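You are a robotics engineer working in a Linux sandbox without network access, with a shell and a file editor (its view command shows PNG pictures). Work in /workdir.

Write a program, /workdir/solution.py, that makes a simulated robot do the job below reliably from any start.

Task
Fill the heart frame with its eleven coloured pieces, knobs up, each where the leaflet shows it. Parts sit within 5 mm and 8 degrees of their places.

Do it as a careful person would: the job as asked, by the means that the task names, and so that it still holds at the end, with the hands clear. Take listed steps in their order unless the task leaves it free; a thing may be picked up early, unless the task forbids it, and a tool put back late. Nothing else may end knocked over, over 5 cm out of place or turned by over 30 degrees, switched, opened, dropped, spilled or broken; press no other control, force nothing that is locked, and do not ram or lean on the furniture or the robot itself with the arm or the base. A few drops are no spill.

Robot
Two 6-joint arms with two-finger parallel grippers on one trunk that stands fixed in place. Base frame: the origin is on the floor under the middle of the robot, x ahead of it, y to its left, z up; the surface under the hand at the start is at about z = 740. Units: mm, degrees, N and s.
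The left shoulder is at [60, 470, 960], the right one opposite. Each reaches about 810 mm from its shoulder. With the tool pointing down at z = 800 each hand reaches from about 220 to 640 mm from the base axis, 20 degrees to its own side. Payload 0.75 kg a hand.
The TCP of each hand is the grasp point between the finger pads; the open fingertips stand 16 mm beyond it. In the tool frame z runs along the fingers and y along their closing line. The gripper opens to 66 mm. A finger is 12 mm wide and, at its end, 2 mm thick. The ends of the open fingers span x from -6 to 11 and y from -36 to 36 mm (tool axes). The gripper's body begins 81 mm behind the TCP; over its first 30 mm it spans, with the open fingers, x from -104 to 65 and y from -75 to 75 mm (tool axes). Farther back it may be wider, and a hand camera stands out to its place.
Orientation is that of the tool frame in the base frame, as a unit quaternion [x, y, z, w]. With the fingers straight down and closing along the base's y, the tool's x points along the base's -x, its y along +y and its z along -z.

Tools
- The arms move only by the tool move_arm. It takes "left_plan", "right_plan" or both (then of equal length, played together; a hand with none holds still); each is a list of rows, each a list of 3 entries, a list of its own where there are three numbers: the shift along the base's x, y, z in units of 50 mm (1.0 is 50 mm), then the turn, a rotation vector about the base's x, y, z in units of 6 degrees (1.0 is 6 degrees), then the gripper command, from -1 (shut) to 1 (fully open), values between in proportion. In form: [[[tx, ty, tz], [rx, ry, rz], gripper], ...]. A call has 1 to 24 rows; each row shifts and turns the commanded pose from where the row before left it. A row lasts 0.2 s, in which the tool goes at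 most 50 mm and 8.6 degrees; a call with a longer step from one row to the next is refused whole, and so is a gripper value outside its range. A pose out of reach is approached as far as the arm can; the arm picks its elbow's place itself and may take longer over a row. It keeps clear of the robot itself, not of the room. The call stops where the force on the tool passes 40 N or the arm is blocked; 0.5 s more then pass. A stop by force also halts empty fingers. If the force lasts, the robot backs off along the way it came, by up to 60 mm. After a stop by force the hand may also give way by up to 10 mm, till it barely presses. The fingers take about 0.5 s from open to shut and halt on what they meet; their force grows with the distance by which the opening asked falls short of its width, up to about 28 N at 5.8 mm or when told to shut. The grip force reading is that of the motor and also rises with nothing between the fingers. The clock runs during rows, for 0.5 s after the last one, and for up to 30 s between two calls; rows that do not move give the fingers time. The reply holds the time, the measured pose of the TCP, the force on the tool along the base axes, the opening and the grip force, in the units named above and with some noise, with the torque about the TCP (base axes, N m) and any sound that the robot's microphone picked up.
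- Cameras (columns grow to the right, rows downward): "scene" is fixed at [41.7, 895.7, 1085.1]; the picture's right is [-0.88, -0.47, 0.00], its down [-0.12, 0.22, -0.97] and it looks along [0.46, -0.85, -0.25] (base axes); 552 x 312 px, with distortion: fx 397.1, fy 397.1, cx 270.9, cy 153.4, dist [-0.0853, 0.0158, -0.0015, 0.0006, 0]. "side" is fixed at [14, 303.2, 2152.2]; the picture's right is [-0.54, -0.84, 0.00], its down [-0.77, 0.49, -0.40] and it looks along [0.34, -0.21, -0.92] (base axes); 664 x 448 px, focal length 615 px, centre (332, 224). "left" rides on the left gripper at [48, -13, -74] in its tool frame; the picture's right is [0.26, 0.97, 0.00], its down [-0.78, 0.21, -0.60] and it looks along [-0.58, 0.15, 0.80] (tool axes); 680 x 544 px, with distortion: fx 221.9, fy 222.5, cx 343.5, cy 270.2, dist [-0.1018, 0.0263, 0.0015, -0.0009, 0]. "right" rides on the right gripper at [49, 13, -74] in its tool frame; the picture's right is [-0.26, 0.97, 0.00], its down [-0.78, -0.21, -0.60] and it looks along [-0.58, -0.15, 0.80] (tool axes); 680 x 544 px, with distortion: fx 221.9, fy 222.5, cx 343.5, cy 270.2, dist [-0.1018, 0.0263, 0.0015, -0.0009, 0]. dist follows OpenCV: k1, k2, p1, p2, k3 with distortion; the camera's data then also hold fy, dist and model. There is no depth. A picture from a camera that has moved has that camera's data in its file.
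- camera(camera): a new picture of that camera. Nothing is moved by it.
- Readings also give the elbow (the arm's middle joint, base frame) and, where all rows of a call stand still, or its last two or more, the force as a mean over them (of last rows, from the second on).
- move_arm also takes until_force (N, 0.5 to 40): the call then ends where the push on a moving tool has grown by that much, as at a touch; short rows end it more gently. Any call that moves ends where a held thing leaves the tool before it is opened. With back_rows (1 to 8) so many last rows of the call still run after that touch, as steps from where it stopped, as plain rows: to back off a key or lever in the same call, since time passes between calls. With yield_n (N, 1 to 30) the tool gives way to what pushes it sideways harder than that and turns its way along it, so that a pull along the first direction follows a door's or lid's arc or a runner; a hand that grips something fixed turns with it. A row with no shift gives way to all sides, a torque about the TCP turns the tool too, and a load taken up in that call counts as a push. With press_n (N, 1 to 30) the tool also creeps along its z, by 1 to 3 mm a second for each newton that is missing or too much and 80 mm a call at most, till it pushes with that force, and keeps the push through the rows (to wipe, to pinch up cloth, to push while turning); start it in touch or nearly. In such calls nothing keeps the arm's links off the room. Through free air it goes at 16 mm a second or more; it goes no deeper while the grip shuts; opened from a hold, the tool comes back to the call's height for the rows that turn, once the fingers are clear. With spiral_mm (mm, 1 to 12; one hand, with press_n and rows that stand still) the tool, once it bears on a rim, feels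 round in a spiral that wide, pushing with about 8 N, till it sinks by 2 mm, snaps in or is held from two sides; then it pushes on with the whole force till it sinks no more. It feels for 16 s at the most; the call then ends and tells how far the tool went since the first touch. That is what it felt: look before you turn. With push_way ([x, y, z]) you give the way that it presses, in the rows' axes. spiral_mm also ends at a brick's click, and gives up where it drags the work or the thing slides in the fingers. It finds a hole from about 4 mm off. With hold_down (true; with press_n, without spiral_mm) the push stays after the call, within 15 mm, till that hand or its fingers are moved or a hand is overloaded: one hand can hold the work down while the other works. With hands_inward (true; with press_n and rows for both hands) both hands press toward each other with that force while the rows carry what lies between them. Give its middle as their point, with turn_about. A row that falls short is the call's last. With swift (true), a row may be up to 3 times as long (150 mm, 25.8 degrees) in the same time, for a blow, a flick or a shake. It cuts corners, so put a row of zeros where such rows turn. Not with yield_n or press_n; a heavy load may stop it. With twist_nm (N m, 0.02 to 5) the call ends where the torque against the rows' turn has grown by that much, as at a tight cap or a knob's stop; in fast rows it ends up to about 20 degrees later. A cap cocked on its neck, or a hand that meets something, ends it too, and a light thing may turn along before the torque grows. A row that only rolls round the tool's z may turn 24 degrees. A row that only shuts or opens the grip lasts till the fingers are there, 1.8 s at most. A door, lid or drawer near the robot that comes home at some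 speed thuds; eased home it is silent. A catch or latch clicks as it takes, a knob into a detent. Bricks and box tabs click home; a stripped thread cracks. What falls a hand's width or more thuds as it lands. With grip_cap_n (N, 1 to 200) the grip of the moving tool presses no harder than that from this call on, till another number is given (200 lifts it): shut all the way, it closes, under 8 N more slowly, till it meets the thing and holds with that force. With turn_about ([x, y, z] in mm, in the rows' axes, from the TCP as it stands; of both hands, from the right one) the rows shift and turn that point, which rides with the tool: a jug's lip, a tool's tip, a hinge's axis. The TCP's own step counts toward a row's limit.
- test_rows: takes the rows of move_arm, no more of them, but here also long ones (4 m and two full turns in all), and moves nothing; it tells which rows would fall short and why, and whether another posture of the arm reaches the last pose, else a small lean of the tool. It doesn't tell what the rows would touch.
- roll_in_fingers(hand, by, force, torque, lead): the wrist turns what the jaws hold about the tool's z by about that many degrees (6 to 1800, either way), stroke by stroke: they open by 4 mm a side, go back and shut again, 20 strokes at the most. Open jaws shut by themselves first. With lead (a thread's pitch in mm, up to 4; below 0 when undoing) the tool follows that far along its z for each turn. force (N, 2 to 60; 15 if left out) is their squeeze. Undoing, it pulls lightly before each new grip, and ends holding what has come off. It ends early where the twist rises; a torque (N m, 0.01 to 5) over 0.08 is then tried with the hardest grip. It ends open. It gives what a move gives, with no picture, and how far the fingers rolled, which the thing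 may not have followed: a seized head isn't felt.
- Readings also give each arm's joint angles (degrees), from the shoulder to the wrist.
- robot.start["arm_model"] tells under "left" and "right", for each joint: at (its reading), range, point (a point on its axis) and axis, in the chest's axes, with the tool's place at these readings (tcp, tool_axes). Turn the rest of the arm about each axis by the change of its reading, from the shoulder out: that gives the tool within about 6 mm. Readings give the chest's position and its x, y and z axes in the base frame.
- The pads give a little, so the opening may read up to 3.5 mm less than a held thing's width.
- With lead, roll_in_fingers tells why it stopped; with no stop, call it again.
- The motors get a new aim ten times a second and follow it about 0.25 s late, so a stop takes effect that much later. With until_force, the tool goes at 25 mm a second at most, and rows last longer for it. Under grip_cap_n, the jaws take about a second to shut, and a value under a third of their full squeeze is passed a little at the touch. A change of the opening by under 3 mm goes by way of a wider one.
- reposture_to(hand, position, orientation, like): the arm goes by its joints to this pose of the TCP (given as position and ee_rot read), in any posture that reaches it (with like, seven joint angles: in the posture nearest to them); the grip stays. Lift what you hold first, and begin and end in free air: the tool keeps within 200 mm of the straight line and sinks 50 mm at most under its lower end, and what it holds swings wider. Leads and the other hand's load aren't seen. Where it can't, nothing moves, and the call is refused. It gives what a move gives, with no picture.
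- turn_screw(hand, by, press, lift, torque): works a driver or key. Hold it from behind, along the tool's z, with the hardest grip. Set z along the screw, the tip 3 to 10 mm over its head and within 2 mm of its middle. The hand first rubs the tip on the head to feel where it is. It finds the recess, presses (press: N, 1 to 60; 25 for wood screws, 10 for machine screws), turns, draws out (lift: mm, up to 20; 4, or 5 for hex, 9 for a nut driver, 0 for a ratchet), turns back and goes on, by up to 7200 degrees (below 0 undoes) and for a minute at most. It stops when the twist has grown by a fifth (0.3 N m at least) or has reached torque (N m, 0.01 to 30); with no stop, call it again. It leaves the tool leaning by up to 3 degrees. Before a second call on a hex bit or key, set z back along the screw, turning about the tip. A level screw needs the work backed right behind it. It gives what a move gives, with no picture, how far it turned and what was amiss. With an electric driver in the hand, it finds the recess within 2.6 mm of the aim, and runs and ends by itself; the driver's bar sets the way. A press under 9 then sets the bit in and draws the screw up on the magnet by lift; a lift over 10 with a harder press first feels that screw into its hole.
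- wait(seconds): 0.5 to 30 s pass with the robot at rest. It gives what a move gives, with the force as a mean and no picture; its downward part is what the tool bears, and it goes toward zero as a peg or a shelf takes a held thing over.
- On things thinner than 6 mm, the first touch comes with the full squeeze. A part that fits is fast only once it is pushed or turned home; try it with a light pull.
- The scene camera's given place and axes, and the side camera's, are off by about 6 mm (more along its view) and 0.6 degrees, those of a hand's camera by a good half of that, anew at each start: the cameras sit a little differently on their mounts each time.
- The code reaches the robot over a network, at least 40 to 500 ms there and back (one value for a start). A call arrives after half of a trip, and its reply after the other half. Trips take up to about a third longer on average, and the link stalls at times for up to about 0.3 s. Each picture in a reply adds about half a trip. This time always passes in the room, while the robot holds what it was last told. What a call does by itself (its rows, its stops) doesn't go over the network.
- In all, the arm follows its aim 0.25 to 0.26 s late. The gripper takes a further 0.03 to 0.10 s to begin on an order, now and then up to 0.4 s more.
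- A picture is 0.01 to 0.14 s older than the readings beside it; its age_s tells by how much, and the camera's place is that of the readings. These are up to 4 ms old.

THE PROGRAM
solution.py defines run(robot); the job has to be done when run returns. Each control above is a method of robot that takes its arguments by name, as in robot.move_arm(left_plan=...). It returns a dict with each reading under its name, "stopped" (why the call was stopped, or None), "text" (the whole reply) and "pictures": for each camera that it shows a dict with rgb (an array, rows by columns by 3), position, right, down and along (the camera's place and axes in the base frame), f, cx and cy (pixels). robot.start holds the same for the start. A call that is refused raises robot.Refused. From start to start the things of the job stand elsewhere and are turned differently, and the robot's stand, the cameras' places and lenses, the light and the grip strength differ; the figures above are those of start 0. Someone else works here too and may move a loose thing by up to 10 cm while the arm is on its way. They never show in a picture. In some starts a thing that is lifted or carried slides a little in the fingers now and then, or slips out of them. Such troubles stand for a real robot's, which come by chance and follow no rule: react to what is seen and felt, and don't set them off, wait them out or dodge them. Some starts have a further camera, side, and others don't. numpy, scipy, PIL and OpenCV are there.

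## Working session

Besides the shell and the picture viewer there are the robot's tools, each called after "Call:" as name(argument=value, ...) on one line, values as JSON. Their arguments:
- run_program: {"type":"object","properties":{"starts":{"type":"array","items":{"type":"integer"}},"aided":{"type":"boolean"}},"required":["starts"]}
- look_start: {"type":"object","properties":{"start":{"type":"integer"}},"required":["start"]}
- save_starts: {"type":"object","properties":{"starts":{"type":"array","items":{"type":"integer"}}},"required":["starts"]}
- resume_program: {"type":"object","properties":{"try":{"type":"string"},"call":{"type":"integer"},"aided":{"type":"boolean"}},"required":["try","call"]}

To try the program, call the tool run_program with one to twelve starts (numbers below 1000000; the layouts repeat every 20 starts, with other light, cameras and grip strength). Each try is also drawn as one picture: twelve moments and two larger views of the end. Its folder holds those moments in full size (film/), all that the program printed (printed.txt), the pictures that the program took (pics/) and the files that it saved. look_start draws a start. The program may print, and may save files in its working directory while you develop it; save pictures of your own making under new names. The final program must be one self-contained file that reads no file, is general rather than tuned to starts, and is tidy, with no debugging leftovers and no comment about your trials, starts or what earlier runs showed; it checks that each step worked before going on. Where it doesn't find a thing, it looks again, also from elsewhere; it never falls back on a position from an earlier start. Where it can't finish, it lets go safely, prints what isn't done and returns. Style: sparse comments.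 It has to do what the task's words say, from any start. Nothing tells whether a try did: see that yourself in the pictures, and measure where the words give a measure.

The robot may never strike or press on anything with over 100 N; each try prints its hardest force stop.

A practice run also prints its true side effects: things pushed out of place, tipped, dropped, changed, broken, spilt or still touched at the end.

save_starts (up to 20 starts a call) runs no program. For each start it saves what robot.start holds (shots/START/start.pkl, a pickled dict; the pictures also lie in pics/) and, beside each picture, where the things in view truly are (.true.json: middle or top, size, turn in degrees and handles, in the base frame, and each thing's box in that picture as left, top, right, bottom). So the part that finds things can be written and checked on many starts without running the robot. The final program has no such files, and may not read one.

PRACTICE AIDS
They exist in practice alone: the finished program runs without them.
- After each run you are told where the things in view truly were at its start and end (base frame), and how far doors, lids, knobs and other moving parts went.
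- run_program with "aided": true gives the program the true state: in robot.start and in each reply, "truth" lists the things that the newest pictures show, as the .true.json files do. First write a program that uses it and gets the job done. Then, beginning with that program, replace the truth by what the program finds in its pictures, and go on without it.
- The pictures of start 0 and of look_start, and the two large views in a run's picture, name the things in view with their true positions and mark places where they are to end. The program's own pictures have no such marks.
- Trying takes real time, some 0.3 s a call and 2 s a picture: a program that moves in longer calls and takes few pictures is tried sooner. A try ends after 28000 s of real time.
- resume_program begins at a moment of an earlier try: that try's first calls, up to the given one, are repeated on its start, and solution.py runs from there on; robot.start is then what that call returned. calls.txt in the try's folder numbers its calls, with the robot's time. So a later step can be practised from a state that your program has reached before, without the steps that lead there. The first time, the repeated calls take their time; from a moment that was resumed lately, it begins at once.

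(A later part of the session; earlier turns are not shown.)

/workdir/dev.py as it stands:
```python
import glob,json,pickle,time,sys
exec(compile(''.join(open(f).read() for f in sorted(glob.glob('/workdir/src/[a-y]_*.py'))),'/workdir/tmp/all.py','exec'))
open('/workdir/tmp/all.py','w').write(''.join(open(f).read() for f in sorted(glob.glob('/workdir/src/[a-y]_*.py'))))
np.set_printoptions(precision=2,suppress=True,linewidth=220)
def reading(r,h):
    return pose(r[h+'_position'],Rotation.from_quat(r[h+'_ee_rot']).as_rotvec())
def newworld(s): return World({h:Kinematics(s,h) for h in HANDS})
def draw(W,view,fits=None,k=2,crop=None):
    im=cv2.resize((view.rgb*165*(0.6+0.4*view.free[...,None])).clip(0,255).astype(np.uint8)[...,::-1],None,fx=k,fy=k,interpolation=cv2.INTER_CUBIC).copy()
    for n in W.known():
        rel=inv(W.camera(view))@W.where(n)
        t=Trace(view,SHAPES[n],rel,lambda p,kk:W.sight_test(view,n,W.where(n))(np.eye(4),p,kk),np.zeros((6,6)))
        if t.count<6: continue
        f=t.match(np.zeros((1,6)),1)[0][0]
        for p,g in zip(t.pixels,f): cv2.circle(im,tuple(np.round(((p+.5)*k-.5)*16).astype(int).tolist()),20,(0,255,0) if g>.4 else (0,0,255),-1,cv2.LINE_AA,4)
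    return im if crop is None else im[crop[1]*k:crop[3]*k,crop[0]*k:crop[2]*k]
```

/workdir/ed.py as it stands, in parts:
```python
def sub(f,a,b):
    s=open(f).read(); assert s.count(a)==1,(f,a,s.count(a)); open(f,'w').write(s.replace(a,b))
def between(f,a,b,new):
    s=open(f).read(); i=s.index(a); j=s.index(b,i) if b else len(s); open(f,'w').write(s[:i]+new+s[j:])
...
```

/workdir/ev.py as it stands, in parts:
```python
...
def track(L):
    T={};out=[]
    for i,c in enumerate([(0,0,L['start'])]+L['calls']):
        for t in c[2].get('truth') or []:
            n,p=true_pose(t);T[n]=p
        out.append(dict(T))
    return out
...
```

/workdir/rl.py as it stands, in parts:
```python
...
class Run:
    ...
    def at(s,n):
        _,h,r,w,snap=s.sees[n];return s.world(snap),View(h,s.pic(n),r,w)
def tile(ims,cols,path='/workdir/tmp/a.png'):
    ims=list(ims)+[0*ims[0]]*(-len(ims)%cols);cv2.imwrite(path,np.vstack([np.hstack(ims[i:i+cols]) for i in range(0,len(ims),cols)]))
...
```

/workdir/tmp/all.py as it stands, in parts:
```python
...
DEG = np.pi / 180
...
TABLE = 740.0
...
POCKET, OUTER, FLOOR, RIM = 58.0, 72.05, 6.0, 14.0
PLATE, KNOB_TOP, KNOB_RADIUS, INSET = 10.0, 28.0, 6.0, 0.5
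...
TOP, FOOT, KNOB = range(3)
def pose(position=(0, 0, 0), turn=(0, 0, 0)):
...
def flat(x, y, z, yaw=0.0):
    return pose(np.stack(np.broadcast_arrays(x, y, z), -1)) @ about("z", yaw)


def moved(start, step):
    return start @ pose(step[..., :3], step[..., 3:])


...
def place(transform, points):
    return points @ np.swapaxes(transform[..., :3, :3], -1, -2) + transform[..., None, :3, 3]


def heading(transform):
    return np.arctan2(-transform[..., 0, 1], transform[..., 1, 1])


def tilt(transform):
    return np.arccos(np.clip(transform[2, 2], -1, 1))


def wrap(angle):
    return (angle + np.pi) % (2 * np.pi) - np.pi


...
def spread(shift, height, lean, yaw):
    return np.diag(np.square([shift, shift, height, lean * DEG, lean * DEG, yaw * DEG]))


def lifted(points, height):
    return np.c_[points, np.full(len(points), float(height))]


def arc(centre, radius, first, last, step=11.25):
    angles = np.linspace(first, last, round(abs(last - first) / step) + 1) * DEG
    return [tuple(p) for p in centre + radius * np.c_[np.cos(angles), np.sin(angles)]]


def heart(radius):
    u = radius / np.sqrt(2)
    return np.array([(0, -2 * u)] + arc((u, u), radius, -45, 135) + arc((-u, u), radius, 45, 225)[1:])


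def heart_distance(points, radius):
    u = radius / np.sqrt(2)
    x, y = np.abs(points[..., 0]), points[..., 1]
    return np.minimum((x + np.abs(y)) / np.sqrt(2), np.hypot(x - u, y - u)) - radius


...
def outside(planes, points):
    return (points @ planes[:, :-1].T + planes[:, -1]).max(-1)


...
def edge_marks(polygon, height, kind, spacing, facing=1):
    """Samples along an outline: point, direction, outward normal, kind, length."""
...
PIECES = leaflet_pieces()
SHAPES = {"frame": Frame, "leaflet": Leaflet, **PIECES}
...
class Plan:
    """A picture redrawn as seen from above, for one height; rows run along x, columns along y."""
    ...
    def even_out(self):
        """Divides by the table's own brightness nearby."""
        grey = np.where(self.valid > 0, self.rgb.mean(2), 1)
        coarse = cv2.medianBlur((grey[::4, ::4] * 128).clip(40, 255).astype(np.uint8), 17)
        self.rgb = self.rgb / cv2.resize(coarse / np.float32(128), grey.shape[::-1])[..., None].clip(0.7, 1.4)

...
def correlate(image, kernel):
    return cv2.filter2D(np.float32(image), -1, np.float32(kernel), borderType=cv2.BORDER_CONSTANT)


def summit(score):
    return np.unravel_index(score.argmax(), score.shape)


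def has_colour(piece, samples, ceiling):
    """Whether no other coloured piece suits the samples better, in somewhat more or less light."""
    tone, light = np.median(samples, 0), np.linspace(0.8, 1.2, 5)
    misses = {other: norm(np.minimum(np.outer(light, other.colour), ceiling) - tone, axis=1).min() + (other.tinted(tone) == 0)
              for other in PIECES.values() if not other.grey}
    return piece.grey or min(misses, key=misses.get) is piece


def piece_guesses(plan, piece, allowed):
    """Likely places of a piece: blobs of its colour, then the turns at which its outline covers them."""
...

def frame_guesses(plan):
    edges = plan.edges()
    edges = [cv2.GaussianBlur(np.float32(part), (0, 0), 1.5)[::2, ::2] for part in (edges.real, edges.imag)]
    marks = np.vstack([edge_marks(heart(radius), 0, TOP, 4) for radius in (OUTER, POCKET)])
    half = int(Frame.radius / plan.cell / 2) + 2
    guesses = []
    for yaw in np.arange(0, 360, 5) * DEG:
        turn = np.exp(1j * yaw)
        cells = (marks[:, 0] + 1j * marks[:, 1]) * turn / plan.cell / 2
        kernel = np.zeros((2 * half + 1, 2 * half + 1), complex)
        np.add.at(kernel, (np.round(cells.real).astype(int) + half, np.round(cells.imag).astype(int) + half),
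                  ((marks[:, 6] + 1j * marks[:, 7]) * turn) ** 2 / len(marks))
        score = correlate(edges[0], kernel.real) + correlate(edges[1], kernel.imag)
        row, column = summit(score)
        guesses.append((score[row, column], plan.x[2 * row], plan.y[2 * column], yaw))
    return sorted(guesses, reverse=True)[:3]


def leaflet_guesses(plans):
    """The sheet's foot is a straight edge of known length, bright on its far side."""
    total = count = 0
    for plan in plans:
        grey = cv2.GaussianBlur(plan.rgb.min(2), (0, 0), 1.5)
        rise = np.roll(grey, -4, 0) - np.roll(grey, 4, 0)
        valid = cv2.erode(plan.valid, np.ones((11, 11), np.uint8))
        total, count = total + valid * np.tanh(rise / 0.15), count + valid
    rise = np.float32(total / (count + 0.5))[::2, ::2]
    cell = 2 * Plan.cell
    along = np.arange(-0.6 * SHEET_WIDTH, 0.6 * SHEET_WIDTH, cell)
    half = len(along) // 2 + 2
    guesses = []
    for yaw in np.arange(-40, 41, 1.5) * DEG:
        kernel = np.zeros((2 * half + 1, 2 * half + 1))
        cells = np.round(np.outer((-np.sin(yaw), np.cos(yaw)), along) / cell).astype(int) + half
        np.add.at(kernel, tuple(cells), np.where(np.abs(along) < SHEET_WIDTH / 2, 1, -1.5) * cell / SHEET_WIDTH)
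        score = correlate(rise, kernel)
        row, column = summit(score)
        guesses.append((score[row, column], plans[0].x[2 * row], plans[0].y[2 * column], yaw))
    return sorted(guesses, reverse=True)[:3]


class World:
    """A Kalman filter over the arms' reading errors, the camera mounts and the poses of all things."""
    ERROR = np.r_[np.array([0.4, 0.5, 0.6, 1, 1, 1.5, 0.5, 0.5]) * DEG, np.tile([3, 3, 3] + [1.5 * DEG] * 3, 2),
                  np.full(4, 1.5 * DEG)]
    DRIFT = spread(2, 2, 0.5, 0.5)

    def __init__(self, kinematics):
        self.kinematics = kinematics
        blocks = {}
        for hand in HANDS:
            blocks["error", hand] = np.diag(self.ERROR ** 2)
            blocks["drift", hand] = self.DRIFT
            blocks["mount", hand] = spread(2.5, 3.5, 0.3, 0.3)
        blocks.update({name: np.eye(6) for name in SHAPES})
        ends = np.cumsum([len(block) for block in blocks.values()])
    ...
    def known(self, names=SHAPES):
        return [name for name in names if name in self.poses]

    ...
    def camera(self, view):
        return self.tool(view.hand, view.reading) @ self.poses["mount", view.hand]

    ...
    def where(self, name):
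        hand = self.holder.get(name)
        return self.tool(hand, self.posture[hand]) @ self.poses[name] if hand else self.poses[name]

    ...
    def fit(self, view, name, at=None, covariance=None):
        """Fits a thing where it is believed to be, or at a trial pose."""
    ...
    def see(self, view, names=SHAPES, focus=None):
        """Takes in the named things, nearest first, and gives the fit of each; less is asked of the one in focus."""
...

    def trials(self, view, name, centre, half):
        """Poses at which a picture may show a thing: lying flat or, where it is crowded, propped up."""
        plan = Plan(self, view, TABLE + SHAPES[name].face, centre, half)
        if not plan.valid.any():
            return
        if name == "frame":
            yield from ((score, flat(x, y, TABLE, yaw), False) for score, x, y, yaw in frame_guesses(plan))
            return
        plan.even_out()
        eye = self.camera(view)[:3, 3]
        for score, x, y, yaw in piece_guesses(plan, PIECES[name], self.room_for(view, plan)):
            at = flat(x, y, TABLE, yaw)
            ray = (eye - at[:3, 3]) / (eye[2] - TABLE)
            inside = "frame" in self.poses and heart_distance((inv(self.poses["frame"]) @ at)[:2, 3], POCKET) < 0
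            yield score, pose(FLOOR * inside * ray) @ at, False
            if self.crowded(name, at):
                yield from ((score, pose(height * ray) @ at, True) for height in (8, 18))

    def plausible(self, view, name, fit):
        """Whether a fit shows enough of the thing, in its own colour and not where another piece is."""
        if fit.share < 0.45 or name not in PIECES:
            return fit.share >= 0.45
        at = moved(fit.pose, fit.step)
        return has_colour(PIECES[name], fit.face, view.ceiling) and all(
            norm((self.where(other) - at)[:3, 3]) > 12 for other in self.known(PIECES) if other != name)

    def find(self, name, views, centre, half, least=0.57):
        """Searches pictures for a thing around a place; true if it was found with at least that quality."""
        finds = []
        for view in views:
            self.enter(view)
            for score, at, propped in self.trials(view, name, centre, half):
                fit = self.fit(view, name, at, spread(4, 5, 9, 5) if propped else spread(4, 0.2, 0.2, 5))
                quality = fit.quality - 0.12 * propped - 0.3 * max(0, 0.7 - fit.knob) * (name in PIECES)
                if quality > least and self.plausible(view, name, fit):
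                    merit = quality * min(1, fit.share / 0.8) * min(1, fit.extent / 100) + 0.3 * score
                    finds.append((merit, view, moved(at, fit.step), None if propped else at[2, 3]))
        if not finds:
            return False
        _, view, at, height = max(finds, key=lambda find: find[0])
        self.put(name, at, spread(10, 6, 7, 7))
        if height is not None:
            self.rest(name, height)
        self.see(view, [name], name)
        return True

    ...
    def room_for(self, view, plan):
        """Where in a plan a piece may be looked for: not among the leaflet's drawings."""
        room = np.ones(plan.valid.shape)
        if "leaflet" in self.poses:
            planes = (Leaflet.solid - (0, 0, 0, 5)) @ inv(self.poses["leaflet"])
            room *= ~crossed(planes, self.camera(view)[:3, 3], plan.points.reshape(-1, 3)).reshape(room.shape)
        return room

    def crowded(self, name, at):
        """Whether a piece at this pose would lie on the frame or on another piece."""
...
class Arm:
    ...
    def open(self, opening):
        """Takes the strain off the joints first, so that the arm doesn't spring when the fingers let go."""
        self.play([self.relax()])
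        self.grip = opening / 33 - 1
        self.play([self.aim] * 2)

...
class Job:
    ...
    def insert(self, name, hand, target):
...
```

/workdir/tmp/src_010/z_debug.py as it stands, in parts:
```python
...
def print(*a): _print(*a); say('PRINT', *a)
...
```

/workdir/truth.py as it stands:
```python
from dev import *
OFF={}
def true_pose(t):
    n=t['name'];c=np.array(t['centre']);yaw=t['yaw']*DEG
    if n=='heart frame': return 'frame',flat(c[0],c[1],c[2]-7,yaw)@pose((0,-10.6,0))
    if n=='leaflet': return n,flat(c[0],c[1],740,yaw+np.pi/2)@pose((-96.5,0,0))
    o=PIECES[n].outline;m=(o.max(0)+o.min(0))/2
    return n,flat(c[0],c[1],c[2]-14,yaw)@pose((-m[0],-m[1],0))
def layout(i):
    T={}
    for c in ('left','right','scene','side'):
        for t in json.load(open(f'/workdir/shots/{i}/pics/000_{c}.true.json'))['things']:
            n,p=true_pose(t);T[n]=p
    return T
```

```bash
cd /workdir && export OMP_NUM_THREADS=1 && python3 ev.py 009; python3 ev.py 010; python3 ev.py 013; cat ev.py | head -50; python3 - <<'E'
import ast,re,collections
src=''.join(open(f'src/{n}.py').read() for n in 'a_geometry b_vision c_world d_motion e_planner f_job'.split())
t=ast.parse(src)
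st=collections.Counter();ld=collections.Counter()
for n in ast.walk(t):
    if isinstance(n,ast.Attribute):(st if isinstance(n.ctx,ast.Store) else ld)[n.attr]+=1
    elif isinstance(n,ast.Name):(st if isinstance(n.ctx,ast.Store) else ld)[n.id]+=1
    elif isinstance(n,(ast.FunctionDef,ast.ClassDef)):st[n.name]+=1
    elif isinstance(n,ast.alias):st[n.asname or n.name]+=1
print('unused',[k for k in st if not ld[k]])
for f in ast.walk(t):
    if isinstance(f,ast.FunctionDef):
        names={n.id for n in ast.walk(f) if isinstance(n,ast.Name) and isinstance(n.ctx,ast.Load)}
        u=[a.arg for a in f.args.args if a.arg not in names and a.arg!='self']+[n.id for n in ast.walk(f) if isinstance(n,ast.Name) and isinstance(n.ctx,ast.Store) and n.id not in names and n.id!='_']
        if u:print(f.name,u)
for i,l in enumerate(src.split('\n')):
    if len(l)>120:print(i,len(l),l.strip()[:70])
E
```

```text
009_start25 red 1.5/-0 gre 1.0/0 yel 0.5/0 pur 2.2/0 blu 2.2/1 whi 1.8/1 bro 1.8/1 ora 1.1/0 bla 1.0/1 tea 0.9/-1 pin 0.8/1
009_start26 red 1.4/0 gre 1.8/-0 yel 0.6/-0 pur 2.7/-0 blu 2.0/0 whi 2.7/-1 bro 0.8/1 ora 1.3/-1 bla 1.0/-0 tea 1.8/-1 pin 0.7/-1
009_start27 red 0.5/-0 gre 0.5/0 yel 1.1/0 pur 1.3/-1 blu 2.2/0 whi 2.6/1 bro 0.3/-1 ora 0.9/0 bla 1.0/-1 tea 1.5/1 pin 2.5/1
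009_start28 red 0.9/0 gre 1.0/0 yel 1.5/0 pur 2.6/0 blu 2.0/0 whi 1.6/-2 bro 2.2/1 ora 2.6/0 bla 1.4/1 tea 2.4/-1 pin 2.6/-2
009_start29 red 0.9/-0 gre 1.4/-1 yel 2.0/-1 pur 1.9/-1 blu 1.9/-1 whi 2.4/-1 bro 2.4/-3 ora 1.6/-1 bla 1.7/-4 tea 1.1/-1 pin 0.7/-1
009_start30 red 0.8/-0 gre 1.3/-0 yel 1.5/-0 pur 0.9/-1 blu 2.1/-0 whi 2.2/-1 bro 0.7/-0 ora 1.8/-1 bla 1.2/-0 tea 1.9/-1 pin 1.7/-1
009_start31 red 0.8/0 gre 1.2/0 yel 1.3/0 pur 2.0/0 blu 0.9/0 whi 1.3/0 bro 1.8/1 ora 0.2/-1 bla 2.4/1 tea 1.5/-1 pin 1.5/1
009_start44 red 0.5/-0 gre 0.4/1 yel 1.1/1 pur 1.3/0 blu 1.7/1 whi 2.2/1 bro 1.8/0 ora 0.1/0 bla 1.4/0 tea 0.6/1 pin 1.8/1
010_start32 red 0.4/-0 gre 1.6/-0 yel 1.3/-1 pur 1.3/-0 blu 1.8/-0 whi 0.8/-0 bro 0.6/-1 ora 2.4/-1 bla 0.8/-0 tea 1.8/-1 pin 1.5/-1
010_start33 red 1.0/-0 gre 0.9/-1 yel 1.7/-1 pur 1.2/-1 blu 1.4/-1 whi 0.6/-2 bro 0.4/-1 ora 2.2/-1 bla 0.9/0 tea 2.0/-1 pin 2.1/0
010_start34 red 0.6/0 gre 0.6/-0 yel 1.2/-0 pur 1.5/-0 blu 2.2/-0 whi 0.8/-0 bro 1.4/-0 ora 1.3/-0 bla 2.1/-0 tea 0.9/-1 pin 1.8/1
010_start35 red 1.6/0 gre 0.6/-1 yel 2.4/-0 pur 1.6/-1 blu 2.9/0 whi 2.7/-0 bro 1.1/-0 ora 3.1/-0 bla 2.0/-0 tea 2.2/-0 pin 0.7/-0
010_start36 red 0.4/0 gre 0.5/0 yel 0.9/0 pur 1.1/-1 blu 1.3/0 whi 0.8/1 bro 0.9/0 ora 1.7/0 bla 1.5/0 tea 1.8/0 pin 0.6/0
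010_start37 red 1.4/-0 gre 1.4/-0 yel 1.4/-0 pur 1.3/-0 blu 2.0/-0 whi 2.8/-0 bro 0.7/-1 ora 1.0/-1 bla 1.1/-0 tea 2.9/-3 pin 0.5/-1
010_start38 red 0.7/0 gre 1.9/-1 yel 0.9/0 pur 1.1/-1 blu 0.4/0 whi 0.6/0 bro 0.7/-1 ora 1.2/0 bla 0.5/0 tea 0.2/1 pin 0.5/1
010_start39 red 1.4/0 gre 0.5/-1 yel 0.6/0 pur 1.3/-1 blu 1.5/0 whi 2.8/-1 bro 0.5/-3 ora 0.1/-1 bla 2.9/-3 tea 0.7/0 pin 0.4/-1
013_start28 red 0.8/0 gre 2.0/0 yel 1.8/0 pur 2.6/0 blu 2.0/0 whi 4.4/0 bro 0.8/-1 ora 1.8/-1 bla 0.1/0 tea 1.8/0 pin 2.7/-1
013_start32 red 1.4/-0 gre 1.8/-0 yel 1.3/-1 pur 1.4/-1 blu 2.3/-1 whi 2.1/-1 bro 0.6/-1 ora 1.3/-1 bla 0.8/-0 tea 0.8/-1 pin 0.7/-1
013_start34 red 0.5/-0 gre 1.1/-0 yel 0.5/-0 pur 1.7/-0 blu 2.0/-0 whi 0.2/1 bro 0.9/-0 ora 0.2/-0 bla 1.0/1 tea 0.6/1 pin 1.8/1
013_start37 red 0.4/-0 gre 1.0/-1 yel 1.0/-0 pur 1.5/-2 blu 2.0/-0 whi 1.4/-1 bro 0.4/-0 ora 1.0/-1 bla 1.1/-0 tea 1.7/-1 pin 1.0/-0
from truth import *
def track(L):
    T={};out=[]
    for i,c in enumerate([(0,0,L['start'])]+L['calls']):
        for t in c[2].get('truth') or []:
            n,p=true_pose(t);T[n]=p
        out.append(dict(T))
    return out
def offs(T):
    r={}
    for n in PIECES:
        if n not in T: continue
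        s=T['frame']@flat(*PIECES[n].slot,FLOOR)@PIECES[n].twins;s=s[np.abs(wrap(heading(s)-heading(T[n]))).argmin()];o=inv(s)@T[n];r[n]=np.r_[o[:3,3],heading(o)/DEG]
    return r
if __name__=='__main__':
  for d in sorted(sum([glob.glob(f'/workdir/runs/{a}*') for a in sys.argv[1:]],[])):
    L=pickle.load(open(d+'/log.pkl','rb'));tr=track(L)
    if 'frame' not in tr[-1]: continue
    o=offs(tr[-1]);print(d.split('/')[-1],' '.join(f'{n[:3]} {norm(v[:2]):.1f}/{v[3]:.0f}'+(f'z{v[2]:.0f}' if abs(v[2])>.6 else '') for n,v in o.items()))
unused ['run', '__init__', '_', 'first_view']
gate ['rise', 'crease', 'kind']
gate ['outer', 'crease', 'kind']
gate ['outer', 'crease', 'kind']
check_grip ['name']
537 126 misses = {other: norm(np.minimum(np.outer(light, other.colour), ceilin
938 121 self.reading = pose(reply[self.hand + "_position"], Rotation.from_quat
1098 121 count = int(max(norm(goal[:3, 3] - start[:3, 3]) / 28, np.hypot(yaws[1
1103 124 tools = about("z", yaws[0] + share ** pace * (yaws[1] - yaws[0])) @ re
1105 122 tools[:, :3, 3] = (anchors[0] + np.outer(share, anchors[1] - anchors[0
1155 122 options.append((6 + onward + costs.min(), hand, self.grasps[summit(-co
1253 122 slope = axes @ adjoint(pose(-point)) @ arm.kinematics.jacobian(joints)
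```

```bash
cd /workdir && cat rl.py ed.py | head -80; grep -n -E "find|PRINT|DONE" runs/013_start28/debug.txt | sed -n 14,70p | cut -c1-150
```

```text
from truth import *
import copy
class Run:
    def __init__(s,d):
        s.d=sorted(glob.glob('/workdir/runs/'+(str(d).replace('.','_start') if '.' in str(d) else f'*_start{d}')))[-1];s.L=pickle.load(open(s.d+'/log.pkl','rb'));s.sees={}
        fs=sorted([f for f in glob.glob(s.d+'/pics/*.png') if '/000_' not in f],key=lambda f:int(f.split('/')[-1].split('_')[0]));ns=[i+1 for i,c in enumerate(s.L['calls']) if c[0]=='camera'];assert len(fs)==len(ns),(len(fs),len(ns));s.files=dict(zip(ns,fs))
        for e in s.L['sees']: s.sees.setdefault(e[0],e)
    def world(s,snap):
        W=newworld(s.L['start'])
        for k,v in copy.deepcopy(snap).items(): setattr(W,k,v)
        return W
    def pic(s,n):
        (h,p),=s.L['calls'][n-1][2]['pictures'].items();p=dict(p);p['rgb']=cv2.imread(s.files[n])[...,::-1];return p
    def at(s,n):
        _,h,r,w,snap=s.sees[n];return s.world(snap),View(h,s.pic(n),r,w)
def tile(ims,cols,path='/workdir/tmp/a.png'):
    ims=list(ims)+[0*ims[0]]*(-len(ims)%cols);cv2.imwrite(path,np.vstack([np.hstack(ims[i:i+cols]) for i in range(0,len(ims),cols)]))
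if __name__=='__main__':
    R=Run(sys.argv[1]);ims=[]
    k=int(sys.argv[2]);crop=tuple(map(int,sys.argv[3].split(',')))
    for n in map(int,sys.argv[4:]):
        W,v=R.at(n);F=W.see(v);print(n,{a[:3]:round(float(f.quality),2) for a,f in F.items() if f.extent>45});ims.append(draw(W,v,k=k,crop=crop))
    tile(ims,max(1,1700//ims[0].shape[1]))
def sub(f,a,b):
    s=open(f).read(); assert s.count(a)==1,(f,a,s.count(a)); open(f,'w').write(s.replace(a,b))
def between(f,a,b,new):
    s=open(f).read(); i=s.index(a); j=s.index(b,i) if b else len(s); open(f,'w').write(s[:i]+new+s[j:])
G,V,W,M,P,J,Z=['/workdir/src/'+n for n in 'a_geometry.py b_vision.py c_world.py d_motion.py e_planner.py f_job.py z_debug.py'.split()]
27:[40 91s] DONE red square [-0.1  1.5  0.   0.2  0. ]
34:[52 111s] PRINT SABOTAGE frame belief [  42.8 -147.4    0.    12.2    0. ]
35:[52 111s] PRINT green triangle: there is no clear way
57:[102 189s] find frame 102 NOT FOUND
59:[104 194s] find frame 104 [457.6   7.1 740.   96.1   0. ]
60:[104 194s] PRINT green triangle: the frame wasn't where it was
76:[139 243s] DONE green triangle [ 0.  -1.4  0.1  0.1  0. ]
96:[184 306s] DONE yellow triangle [ 0.4 -1.4  0.1  0.   0.1]
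109:[212 350s] DONE purple triangle [-1.1 -0.6  0.  -0.2  0. ]
116:[224 371s] PRINT SABOTAGE drop blue rhomboid [10.2 13.4]
117:[227 378s] PRINT blue rhomboid: it slipped out
119:[233 389s] find blue rhomboid 233 NOT FOUND
121:[235 394s] find blue rhomboid 235 NOT FOUND
123:[238 402s] find blue rhomboid 238 NOT FOUND
124:[255 429s] find blue rhomboid 255 NOT FOUND
125:[273 464s] find blue rhomboid 273 [447.   25.6 754.1  86.8   2.9]
129:[276 477s] PRINT blue rhomboid: it isn't where it was
131:[278 482s] find blue rhomboid 278 NOT FOUND
133:[280 488s] find blue rhomboid 280 NOT FOUND
135:[283 497s] find blue rhomboid 283 NOT FOUND
136:[301 527s] find blue rhomboid 301 [451.   35.4 755.1  86.   41.3]
182:[403 659s] DONE blue rhomboid [ 2.6  1.7  0.3 -0.1  0. ]
189:[416 683s] PRINT SABOTAGE drop white triangle [-20.6   4.7]
190:[419 690s] PRINT white triangle: it slipped out
192:[426 705s] find white triangle 426 NOT FOUND
194:[428 710s] find white triangle 428 NOT FOUND
196:[431 719s] find white triangle 431 NOT FOUND
197:[449 749s] find white triangle 449 NOT FOUND
198:[467 785s] find white triangle 467 NOT FOUND
199:[467 785s] PRINT white triangle: the white triangle wasn't found
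201:[470 799s] find white triangle 470 NOT FOUND
203:[472 804s] find white triangle 472 NOT FOUND
205:[475 814s] find white triangle 475 NOT FOUND
206:[493 844s] find white triangle 493 NOT FOUND
207:[511 880s] find white triangle 511 [382.2  31.1 746.   90.9   0. ]
237:[571 971s] DONE white triangle [-1.9 -2.   0.3 -0.9  0. ]
251:[600 1016s] DONE brown quadrant [ 0.2 -1.4  0.3  0.2  0. ]
259:[614 1038s] PRINT SABOTAGE frame belief [  3.3 -35.1   0.   11.9   0. ]
262:[618 1046s] find frame 618 NOT FOUND
264:[620 1051s] find frame 620 [458.9   7.3 740.   96.6   0. ]
265:[620 1051s] PRINT orange quadrant: the frame wasn't where it was
280:[658 1101s] DONE orange quadrant [-1.5 -2.2 -0.   0.1  0. ]
287:[672 1118s] PRINT SABOTAGE drop black quadrant [ 13.4 -10.4]
288:[675 1127s] PRINT black quadrant: it slipped out
290:[681 1140s] find black quadrant 681 [387.9 -47.5 746.  105.4   0. ]
305:[711 1178s] DONE black quadrant [-0.4  1.3  0.1 -0.8  0. ]
317:[735 1214s] PRINT SABOTAGE blocked
320:[740 1220s] PRINT SABOTAGE blocked
323:[743 1223s] PRINT SABOTAGE blocked
326:[750 1232s] PRINT SABOTAGE blocked
329:[753 1235s] PRINT SABOTAGE blocked
332:[757 1241s] PRINT SABOTAGE blocked
333:[758 1243s] PRINT SABOTAGE blame
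334:[758 1243s] PRINT teal wedge: it doesn't go in
349:[793 1287s] DONE orange quadrant [-0.8 -1.6  0.1  0.3  0. ]
373:[841 1348s] PRINT    !! 841 stopped in row 2 (left hand): the held thing left the tool; the commanded pose is now the measured one
374:[841 1348s] PRINT teal wedge: the left arm was stopped (stopped in row 2 (left hand): the held thing left the tool; the commanded pose is now the 
```

```bash
cd /workdir && cat truth.py | head -40; cat t4.py; grep -n -E "find .*NOT FOUND|SABOTAGE drop" runs/013_start3[247]/debug.txt | cut -c1-150; grep -c "" runs/013*/debug.txt
```

```text
from dev import *
OFF={}
def true_pose(t):
    n=t['name'];c=np.array(t['centre']);yaw=t['yaw']*DEG
    if n=='heart frame': return 'frame',flat(c[0],c[1],c[2]-7,yaw)@pose((0,-10.6,0))
    if n=='leaflet': return n,flat(c[0],c[1],740,yaw+np.pi/2)@pose((-96.5,0,0))
    o=PIECES[n].outline;m=(o.max(0)+o.min(0))/2
    return n,flat(c[0],c[1],c[2]-14,yaw)@pose((-m[0],-m[1],0))
def layout(i):
    T={}
    for c in ('left','right','scene','side'):
        for t in json.load(open(f'/workdir/shots/{i}/pics/000_{c}.true.json'))['things']:
            n,p=true_pose(t);T[n]=p
    return T
from rl import *
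for d,n,name in (('31',252,'blue rhomboid'),('25',315,'black quadrant'),('44',352,'black quadrant'),('26',358,'black quadrant'),('31',102,'green triangle'),('25',20,'red square'),('31',352,'orange quadrant'),('27',450,'white triangle'),('27',448,'white triangle')):
    R=Run(d);W,v=R.at(n)
    from ev import track,offs
    T=track(R.L)[n];near=(W.poses['frame']@inv(T['frame'])@T[name]);W.forget(name);t=time.time()
    ok=W.find(name,[v],near[:2,3],(160,160));print(d,n,name,ok,twist(inv(near)@W.poses[name])/np.repeat([1,DEG],3) if ok else '',round(time.time()-t,1))
runs/013_start32/debug.txt:118:[229 398s] PRINT SABOTAGE drop blue rhomboid [ 8.  -4.3]
runs/013_start32/debug.txt:152:[290 497s] PRINT SABOTAGE drop white triangle [-19.6  -4.4]
runs/013_start32/debug.txt:155:[298 511s] find white triangle 298 NOT FOUND
runs/013_start32/debug.txt:209:[389 667s] find frame 389 NOT FOUND
runs/013_start32/debug.txt:235:[438 744s] PRINT SABOTAGE drop black quadrant [-15.6   9.7]
runs/013_start34/debug.txt:122:[244 422s] PRINT SABOTAGE drop blue rhomboid [  0.2 -21.4]
runs/013_start34/debug.txt:147:[298 504s] PRINT SABOTAGE drop white triangle [ -8.6 -11.6]
runs/013_start34/debug.txt:150:[306 520s] find white triangle 306 NOT FOUND
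runs/013_start34/debug.txt:152:[308 525s] find white triangle 308 NOT FOUND
runs/013_start34/debug.txt:154:[311 533s] find white triangle 311 NOT FOUND
runs/013_start34/debug.txt:155:[329 564s] find white triangle 329 NOT FOUND
runs/013_start34/debug.txt:226:[487 825s] PRINT SABOTAGE drop black quadrant [17.1  7.8]
runs/013_start37/debug.txt:91:[172 303s] PRINT SABOTAGE drop blue rhomboid [-7.1  6.1]
runs/013_start37/debug.txt:114:[219 379s] PRINT SABOTAGE drop white triangle [  5.2 -19.9]
runs/013_start37/debug.txt:117:[229 404s] find white triangle 229 NOT FOUND
runs/013_start37/debug.txt:119:[232 414s] find white triangle 232 NOT FOUND
runs/013_start37/debug.txt:121:[235 424s] find white triangle 235 NOT FOUND
runs/013_start37/debug.txt:122:[253 457s] find white triangle 253 NOT FOUND
runs/013_start37/debug.txt:123:[271 496s] find white triangle 271 NOT FOUND
runs/013_start37/debug.txt:126:[273 505s] find white triangle 273 NOT FOUND
runs/013_start37/debug.txt:128:[276 515s] find white triangle 276 NOT FOUND
runs/013_start37/debug.txt:130:[279 525s] find white triangle 279 NOT FOUND
runs/013_start37/debug.txt:131:[297 557s] find white triangle 297 NOT FOUND
runs/013_start37/debug.txt:132:[315 595s] find white triangle 315 NOT FOUND
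runs/013_start37/debug.txt:135:[317 604s] find white triangle 317 NOT FOUND
runs/013_start37/debug.txt:137:[320 615s] find white triangle 320 NOT FOUND
runs/013_start37/debug.txt:139:[323 625s] find white triangle 323 NOT FOUND
runs/013_start37/debug.txt:140:[341 657s] find white triangle 341 NOT FOUND
runs/013_start37/debug.txt:141:[359 696s] find white triangle 359 NOT FOUND
runs/013_start37/debug.txt:144:[361 704s] find white triangle 361 NOT FOUND
runs/013_start37/debug.txt:192:[459 865s] find frame 459 NOT FOUND
runs/013_start37/debug.txt:194:[461 870s] find frame 461 NOT FOUND
runs/013_start37/debug.txt:221:[516 960s] PRINT SABOTAGE drop black quadrant [-12.8 -10.7]
runs/013_start28/debug.txt:407
runs/013_start32/debug.txt:334
runs/013_start34/debug.txt:335
runs/013_start37/debug.txt:329
```

```bash
cd /workdir && cat dev.py | head -30; cat > tmp/lost2.py <<'E'
import sys;sys.path.insert(0,'/workdir')
from rl import *
from ev import track
def outline_guesses(plan, outlines, mask):
    edges = plan.edges()*mask
    edges = [cv2.GaussianBlur(np.float32(part), (0, 0), 1.0) for part in (edges.real, edges.imag)]
    marks = np.vstack([edge_marks(o, 0, TOP, 2) for o in outlines])
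    half = int(norm(marks[:,:2],axis=1).max() / plan.cell) + 2
    guesses = []
    for yaw in np.arange(0, 360, 5) * DEG:
        turn = np.exp(1j * yaw)
        cells = (marks[:, 0] + 1j * marks[:, 1]) * turn / plan.cell
        kernel = np.zeros((2 * half + 1, 2 * half + 1), complex)
        np.add.at(kernel, (np.round(cells.real).astype(int) + half, np.round(cells.imag).astype(int) + half),
                  ((marks[:, 6] + 1j * marks[:, 7]) * turn) ** 2 / len(marks))
        score = correlate(edges[0], kernel.real) + correlate(edges[1], kernel.imag)
        row, column = summit(score)
        guesses.append((score[row, column], plan.x[row], plan.y[column], yaw))
    return sorted(guesses, reverse=True)[:3]
ims=[]
for d,name,ns in (('28','blue rhomboid',(233,235,238)),('28','white triangle',(426,428,431)),('37','white triangle',(229,232,235)),('34','white triangle',(306,308,311)),('32','white triangle',(298,))):
    R=Run(d);TR=track(R.L)
    for n in ns:
        W,v=R.at(n);W.see(v);T=TR[n];true=W.poses['frame']@inv(T['frame'])@T[name]
        plan=Plan(W,v,TABLE+FLOOR+PLATE,true[:2,3],(130,130))
        eye=W.camera(v)[:3,3]
        mask=np.ones(plan.valid.shape,np.float32)
        for o in W.known(['frame',*PIECES]):
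            pts=place(W.where(o),SHAPES[o].marks[:,:3])
            if o=='frame': pts=np.vstack([pts,place(W.where(o),edge_marks(heart(POCKET),RIM,TOP,4)[:,:3]),place(W.where(o),edge_marks(heart(OUTER),0,TOP,4)[:,:3])])
            pts=eye+(pts-eye)*((TABLE+FLOOR+PLATE-eye[2])/(pts[:,2]-eye[2]))[:,None]
            for p in pts: cv2.circle(mask,(int(round((p[1]-plan.y[0])/2)),int(round((p[0]-plan.x[0])/2))),2,0.3,-1)
        g=outline_guesses(plan,[PIECES[name].outline],mask)
        print(d,n,name,'true',true[:3,3].round(),round(heading(true)/DEG),[(round(float(s),2),int(x),int(y),round(a/DEG)) for s,x,y,a in g])
        ims.append(cv2.resize(np.hstack([(plan.rgb*150).clip(0,255).astype(np.uint8)[...,::-1],np.repeat((np.abs(plan.edges()*mask)*255).astype(np.uint8)[...,None],3,2)]),None,fx=2,fy=2))
tile(ims,3)
E
OMP_NUM_THREADS=1 python3 tmp/lost2.py
```

```text
import glob,json,pickle,time,sys
exec(compile(''.join(open(f).read() for f in sorted(glob.glob('/workdir/src/[a-y]_*.py'))),'/workdir/tmp/all.py','exec'))
open('/workdir/tmp/all.py','w').write(''.join(open(f).read() for f in sorted(glob.glob('/workdir/src/[a-y]_*.py'))))
np.set_printoptions(precision=2,suppress=True,linewidth=220)
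def reading(r,h):
    return pose(r[h+'_position'],Rotation.from_quat(r[h+'_ee_rot']).as_rotvec())
def newworld(s): return World({h:Kinematics(s,h) for h in HANDS})
def draw(W,view,fits=None,k=2,crop=None):
    im=cv2.resize((view.rgb*165*(0.6+0.4*view.free[...,None])).clip(0,255).astype(np.uint8)[...,::-1],None,fx=k,fy=k,interpolation=cv2.INTER_CUBIC).copy()
    for n in W.known():
        rel=inv(W.camera(view))@W.where(n)
        t=Trace(view,SHAPES[n],rel,lambda p,kk:W.sight_test(view,n,W.where(n))(np.eye(4),p,kk),np.zeros((6,6)))
        if t.count<6: continue
        f=t.match(np.zeros((1,6)),1)[0][0]
        for p,g in zip(t.pixels,f): cv2.circle(im,tuple(np.round(((p+.5)*k-.5)*16).astype(int).tolist()),20,(0,255,0) if g>.4 else (0,0,255),-1,cv2.LINE_AA,4)
    return im if crop is None else im[crop[1]*k:crop[3]*k,crop[0]*k:crop[2]*k]
28 233 blue rhomboid true [439.  37. 755.] -93 [(0.52, 447, 38, 265), (0.52, 447, 38, 85), (0.51, 445, 38, 270)]
28 235 blue rhomboid true [439.  37. 755.] -93 [(0.46, 447, 38, 270), (0.46, 447, 38, 90), (0.43, 445, 36, 275)]
28 238 blue rhomboid true [439.  37. 755.] -93 [(0.46, 447, 36, 270), (0.46, 447, 36, 90), (0.42, 447, 38, 265)]
28 426 white triangle true [386.  15. 752.] 104 [(0.54, 386, 14, 105), (0.5, 386, 14, 110), (0.5, 386, 16, 100)]
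28 428 white triangle true [386.  15. 752.] 104 [(0.49, 386, 11, 100), (0.47, 386, 11, 105), (0.42, 384, 25, 95)]
28 431 white triangle true [386.  15. 752.] 104 [(0.53, 384, 16, 105), (0.47, 384, 14, 100), (0.45, 384, 14, 110)]
37 229 white triangle true [453. -22. 746.] -91 [(0.64, 454, -22, 270), (0.59, 452, -22, 265), (0.54, 452, -22, 275)]
37 232 white triangle true [453. -22. 746.] -91 [(0.48, 453, -22, 270), (0.44, 453, -22, 265), (0.43, 453, -22, 275)]
37 235 white triangle true [454. -23. 746.] -91 [(0.38, 453, -22, 270), (0.36, 451, -20, 275), (0.36, 455, -22, 265)]
34 306 white triangle true [ 366. -105.  750.] -70 [(0.48, 363, -103, 295), (0.48, 365, -105, 290), (0.43, 369, -109, 65)]
34 308 white triangle true [ 365. -105.  750.] -70 [(0.61, 363, -105, 290), (0.58, 363, -103, 295), (0.52, 363, -105, 285)]
34 311 white triangle true [ 365. -105.  750.] -70 [(0.55, 363, -105, 295), (0.54, 363, -105, 290), (0.51, 365, -103, 300)]
32 298 white triangle true [ 459. -101.  746.] -92 [(0.46, 461, -99, 270), (0.43, 459, -101, 265), (0.4, 567, -111, 95)]Traceback (most recent call last):
  File "/workdir/tmp/lost2.py", line 36, in <module>
    tile(ims,3)
    ~~~~^^^^^^^
  File "/workdir/rl.py", line 17, in tile
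    ims=list(ims)+[0*ims[0]]*(-len(ims)%cols);cv2.imwrite(path,np.vstack([np.hstack(ims[i:i+cols]) for i in range(0,len(ims),cols)]))
                                                                          ~~~~~~~~~^^^^^^^^^^^^^^^
    return _nx.concatenate(arrs, 1, dtype=dtype, casting=casting)
           ~~~~~~~~~~~~~~~^^^^^^^^^^^^^^^^^^^^^^^^^^^^^^^^^^^^^^^
ValueError: all the input array dimensions except for the concatenation axis must match exactly, but along dimension 0, the array at index 0 has size 260 and the array at index 1 has size 262
```

```bash
cd /workdir && cp -r src tmp/src_013 && python3 - <<'E'
from ed import *
between(V,'def frame_guesses(plan):','def leaflet_guesses','''def outline_guesses(plan, outlines, stride, weights=1.0):
    """Likely places of a thing, by the edges that run along its outlines."""
    edges = plan.edges() * weights
    edges = [cv2.GaussianBlur(np.float32(part), (0, 0), (1 + stride) / 2)[::stride, ::stride]
             for part in (edges.real, edges.imag)]
    cell = stride * plan.cell
    marks = np.vstack([edge_marks(outline, 0, TOP, cell) for outline in outlines])
    half = int(norm(marks[:, :2], axis=1).max() / cell) + 2
    guesses = []
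    for yaw in np.arange(0, 360, 5) * DEG:
        turn = np.exp(1j * yaw)
        cells = (marks[:, 0] + 1j * marks[:, 1]) * turn / cell
        kernel = np.zeros((2 * half + 1, 2 * half + 1), complex)
        np.add.at(kernel, (np.round(cells.real).astype(int) + half, np.round(cells.imag).astype(int) + half),
                  ((marks[:, 6] + 1j * marks[:, 7]) * turn) ** 2 / len(marks))
        score = correlate(edges[0], kernel.real) + correlate(edges[1], kernel.imag)
        row, column = summit(score)
        guesses.append((score[row, column], plan.x[stride * row], plan.y[stride * column], yaw))
    return sorted(guesses, reverse=True)[:3]


''')
between(W,'    def trials(self','    def plausible','''    def trials(self, view, name, centre, half):
        """Poses at which a picture may show a thing: lying flat or, where it is crowded, propped up."""
        plan = Plan(self, view, TABLE + SHAPES[name].face, centre, half)
        if not plan.valid.any():
            return
        if name == "frame":
            for score, x, y, yaw in outline_guesses(plan, [heart(OUTER), heart(POCKET)], 2):
                yield score, flat(x, y, TABLE, yaw), False
            return
        plan.even_out()
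        eye, room = self.camera(view)[:3, 3], self.room_for(view, plan)
        guesses, props = piece_guesses(plan, PIECES[name], room), [(8, np.eye(4)), (18, np.eye(4))]
        if name in self.last_seen and name not in self.poses:
            guesses += outline_guesses(plan, [PIECES[name].outline], 1, room * self.unexplained(eye, plan))[:1]
            props += [(15, self.LEANING[way]) for way in range(len(self.LEANING))]
        for score, x, y, yaw in guesses:
            at = flat(x, y, TABLE, yaw)
            ray = (eye - at[:3, 3]) / (eye[2] - TABLE)
            inside = "frame" in self.poses and heart_distance((inv(self.poses["frame"]) @ at)[:2, 3], POCKET) < 0
            yield score, pose(FLOOR * inside * ray) @ at, False
            if self.crowded(name, at):
                yield from ((score, pose(height * ray) @ at @ lean, True) for height, lean in props)

    def unexplained(self, eye, plan):
        """Weights that play down the edges of known things in a plan."""
        points = (plan.points + 5 * (eye - plan.points) / (eye[2] - TABLE)).reshape(-1, 3)
        gaps = [outside(PIECES[name].sides, place(inv(self.where(name)), points)[:, :2]) for name in self.known(PIECES)]
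        if "frame" in self.poses:
            gaps += [heart_distance(place(inv(self.poses["frame"]), points), radius) for radius in (POCKET, OUTER)]
        return np.where(np.abs(gaps).min(0) < 4, 0.3, 1).reshape(plan.valid.shape)

''')
sub(W,"self.LEANING[way]) for way in range(len(self.LEANING))]","lean) for lean in self.LEANS]")
sub(W,"    DRIFT = spread(2, 2, 0.5, 0.5)\n","    DRIFT = spread(2, 2, 0.5, 0.5)\n    LEANS = pose((0, 0, PLATE)) @ pose(turn=lifted(arc((0, 0), 30 * DEG, 0, 315, 45), 0)) @ pose((0, 0, -PLATE))\n")
E
cat > tmp/lost3.py <<'E'
import sys;sys.path.insert(0,'/workdir')
from rl import *
from ev import track
for d,name,ns in (('28','blue rhomboid',(233,235,238,278,280,283)),('28','white triangle',(426,428,431)),('37','white triangle',(229,232,235,364)),('34','white triangle',(306,308,311)),('32','white triangle',(298,300)),('28','black quadrant',(681,))):
    R=Run('013.'+d);TR=track(R.L)
    for n in ns:
        W,v=R.at(n);W.see(v);T=TR[n];true=W.poses['frame']@inv(T['frame'])@T[name]
        tt=[t['tilt'] for t in R.L['calls'][n-1][2]['truth'] if t['name']==name]
        t=time.time();ok=W.find(name,[v],W.last_seen[name][:2,3],(240,240))
        print(d,n,name,'tilt',tt,ok,(np.r_[(W.poses[name]-true)[:3,3],wrap(heading(W.poses[name])-heading(true))/DEG,tilt(W.poses[name])/DEG].round(1)) if ok else '',round(time.time()-t,1))
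E
OMP_NUM_THREADS=1 python3 tmp/lost3.py
```

```text
Traceback (most recent call last):
  File "/workdir/tmp/lost3.py", line 9, in <module>
    t=time.time();ok=W.find(name,[v],W.last_seen[name][:2,3],(240,240))
                                     ~~~~~~~~~~~^^^^^^
KeyError: 'blue rhomboid'
```

```bash
cd /workdir && sed -i 's/t=time.time();ok=W.find(name,\[v\],W.last_seen\[name\]\[:2,3\]/W.last_seen[name]=true;t=time.time();ok=W.find(name,[v],true[:2,3]+(9,-7)/' tmp/lost3.py && OMP_NUM_THREADS=1 python3 tmp/lost3.py
```

```text
28 233 blue rhomboid tilt [47] True [  10.6   -0.5    5.  -179.5   46.1] 2.8
28 235 blue rhomboid tilt [47] True [10.2 -1.1  0.3  1.9 44.1] 2.5
28 238 blue rhomboid tilt [47] True [10.8 -0.9  3.2  1.8 44.4] 2.4
28 278 blue rhomboid tilt [47] True [10.5 -0.4  5.   0.5 46.4] 2.3
28 280 blue rhomboid tilt [47] True [10.2 -0.8  1.1  1.1 44.1] 2.5
28 283 blue rhomboid tilt [47] True [10.4  1.4  1.3  1.2 44.4] 2.5
28 426 white triangle tilt [21] True [-5.7 -1.   3.7 -0.7 19.2] 2.1
28 428 white triangle tilt [21] False  0.9
28 431 white triangle tilt [21] False  1.1
37 229 white triangle tilt [0] True [-0.3  0.4  0.2 -0.1  0. ] 2.8
37 232 white triangle tilt [0] True [-131.9   27.3    0.3  179.9    0. ] 3.3
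37 235 white triangle tilt [0] False  3.0
37 364 white triangle tilt [0] True [-4.5  4.   0.3  1.3  0. ] 2.8
34 306 white triangle tilt [17] True [-1.2 -0.3 -1.4  1.3  5.5] 2.8
34 308 white triangle tilt [17] True [-1.7  0.1 -3.8  1.   0. ] 2.3
34 311 white triangle tilt [17] True [-2.  -0.2 -1.2  1.2  1.6] 2.3
32 298 white triangle tilt [0] True [-0.8 -0.1  0.2  0.1  0. ] 3.1
32 300 white triangle tilt [0] False  3.0
28 681 black quadrant tilt [11] True [-0.7  1.3 -7.   1.9  0. ] 2.9
```

```bash
cd /workdir && cat > tmp/lost4.py <<'E'
import sys;sys.path.insert(0,'/workdir')
from rl import *
from ev import track
ims=[]
for d,name,ns in (('28','white triangle',(428,431)),('37','white triangle',(232,235,364)),('32','white triangle',(300,))):
    R=Run('013.'+d);TR=track(R.L)
    for n in ns:
        W,v=R.at(n);W.see(v);T=TR[n];true=W.poses['frame']@inv(T['frame'])@T[name];W.last_seen[name]=true
        print(d,n,'true',true[:3,3].round(),round(heading(true)/DEG))
        o=[]
        for score,at,propped in W.trials(v,name,true[:2,3]+(9,-7),(240,240)):
            f=W.fit(v,name,at,spread(4,5,9,5) if propped else spread(4,.2,.2,5))
            if f.quality>0: e=moved(at,f.step);o.append((norm((at-true)[:2,3])<15,round(float(f.quality),2),round(float(f.knob),2),round(float(f.share),2),round(float(score),2),propped,at[:2,3].round(),round(heading(at)/DEG),e[:3,3].round(),round(tilt(e)/DEG)))
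        for x in sorted([x for x in o if x[0]],key=lambda x:-x[1])[:3]+sorted([x for x in o if not x[0]],key=lambda x:-x[1])[:2]:print('   ',*x)
E
OMP_NUM_THREADS=1 python3 tmp/lost4.py
```

```text
28 428 true [386.  15. 752.] 104
    False 0.43 0.33 0.93 0.89 False [181.  74.] 130 [176.  72. 740.] 0
    False 0.43 0.33 0.93 0.64 False [179.  72.] 130 [176.  72. 740.] 0
28 431 true [386.  15. 752.] 104
    False 0.39 0.21 0.93 0.75 False [177. -72.] 55 [175. -74. 740.] 0
    False 0.35 0.24 0.93 0.86 False [181. -74.] 50 [180. -73. 740.] 0
37 232 true [453. -22. 746.] -91
    True 0.73 0.46 1.0 0.46 True [458. -16.] -94 [452. -15. 764.] 9
    True 0.71 0.43 0.71 0.46 True [455. -14.] -90 [452. -15. 765.] 9
    True 0.69 0.82 1.0 0.46 True [455. -21.] -90 [450. -19. 759.] 6
    False 0.85 0.27 0.76 0.54 False [321.   6.] 90 [321.   5. 746.] 0
    False 0.76 0.28 0.96 0.54 True [322.   6.] 90 [322.   5. 748.] 3
37 235 true [454. -23. 746.] -91
    False 0.52 0.0 0.47 0.46 False [515. -50.] -115 [507. -55. 740.] 0
    False 0.44 0.34 0.96 0.46 True [508. -52.] -119 [503. -57. 755.] 21
37 364 true [454. -23. 746.] -91
    True 0.74 0.41 1.0 0.49 True [461. -15.] -94 [453. -16. 764.] 9
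    True 0.73 0.5 0.96 0.49 True [462. -18.] -90 [453. -16. 763.] 14
    True 0.72 0.41 0.71 0.49 True [458. -17.] -90 [453. -16. 765.] 8
    False 0.53 0.06 0.54 0.59 True [496.  89.] -50 [497.  85. 747.] 5
    False 0.52 0.01 0.18 0.54 False [495. -84.] -130 [493. -84. 740.] 0
32 300 true [ 459. -101.  746.] -92
    False 0.65 0.23 0.38 0.43 False [520. -58.] -70 [512. -55. 740.] 0
    False 0.59 0.23 0.2 0.62 False [502. -22.] -50 [501. -26. 740.] 0
```

```bash
cd /workdir && python3 - <<'E'
from ed import *
sub(V,'''        guesses.append((score[row, column], plan.x[stride * row], plan.y[stride * column], yaw))
    return sorted(guesses, reverse=True)[:3]
''','''        guesses.append((score[row, column], plan.x[stride * row], plan.y[stride * column], yaw))
    distinct = []
    for guess in sorted(guesses, reverse=True):
        if all(norm(np.subtract(guess, other)[1:3]) > 8 or abs(wrap(guess[3] - other[3])) > 7 * DEG for other in distinct):
            distinct.append(guess)
    return distinct[:3]
''')
sub(W,"room * self.unexplained(eye, plan))[:1]","room * self.unexplained(eye, plan))")
between(W,'    def unexplained','    def find(self','''    def unexplained(self, eye, plan):
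        """Weights for a plan's edges: those on and around known things count, their own edges little."""
        points = (plan.points + 5 * (eye - plan.points) / (eye[2] - TABLE)).reshape(-1, 3)
        gaps = [outside(PIECES[name].sides, place(inv(self.where(name)), points)[:, :2]) for name in self.known(PIECES)]
        if "frame" in self.poses:
            gaps += [heart_distance(place(inv(self.poses["frame"]), points), radius) for radius in (POCKET, OUTER)]
        return (np.where(np.abs(gaps).min(0) < 4, 0.3, 1) * (np.min(gaps, 0) < 50)).reshape(plan.valid.shape)

    def plausible(self, view, name, fit):
        """Whether a fit shows enough of the thing, in its own colour, not in the rim and not where another piece is."""
        if fit.share < 0.45 or name not in PIECES:
            return fit.share >= 0.45
        at = moved(fit.pose, fit.step)
        if "frame" in self.poses:
            core = place(inv(self.poses["frame"]) @ at, PIECES[name].marks[:, :3] * (0.8, 0.8, 0))
            if ((heart_distance(core, POCKET) > 0) & (heart_distance(core, OUTER) < 0) & (core[:, 2] < RIM - 5)).any():
                return False
        return has_colour(PIECES[name], fit.face, view.ceiling) and all(
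            norm((self.where(other) - at)[:3, 3]) > 12 for other in self.known(PIECES) if other != name)

''')
E
OMP_NUM_THREADS=1 python3 tmp/lost3.py
```

```text
28 233 blue rhomboid tilt [47] True [  10.6   -0.5    5.  -179.5   46.1] 3.6
28 235 blue rhomboid tilt [47] True [10.2 -1.1  0.3  1.9 44.1] 3.3
28 238 blue rhomboid tilt [47] True [10.8 -0.9  3.2  1.8 44.4] 3.2
28 278 blue rhomboid tilt [47] True [10.5 -0.4  5.   0.5 46.4] 3.9
28 280 blue rhomboid tilt [47] True [10.2 -0.8  1.1  1.1 44.1] 2.8
28 283 blue rhomboid tilt [47] True [10.4  1.4  1.3  1.2 44.4] 4.6
28 426 white triangle tilt [21] True [-5.7 -1.   3.7 -0.7 19.2] 3.1
28 428 white triangle tilt [21] False  1.7
28 431 white triangle tilt [21] False  2.1
37 229 white triangle tilt [0] True [-0.3  0.4  0.2 -0.1  0. ] 3.7
37 232 white triangle tilt [0] True [-3.3  4.8 17.4  1.   6.1] 3.1
37 235 white triangle tilt [0] False  3.1
37 364 white triangle tilt [0] True [-4.5  4.   0.3  1.3  0. ] 3.0
34 306 white triangle tilt [17] True [-1.2 -0.3 -1.4  1.3  5.5] 3.7
34 308 white triangle tilt [17] True [-1.7  0.1 -3.8  1.   0. ] 3.2
34 311 white triangle tilt [17] True [-2.  -0.2 -1.2  1.2  1.6] 3.1
32 298 white triangle tilt [0] True [-0.8 -0.1  0.2  0.1  0. ] 3.2
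32 300 white triangle tilt [0] False  3.2
28 681 black quadrant tilt [11] True [-0.7  1.3 -7.   1.9  0. ] 4.0
```

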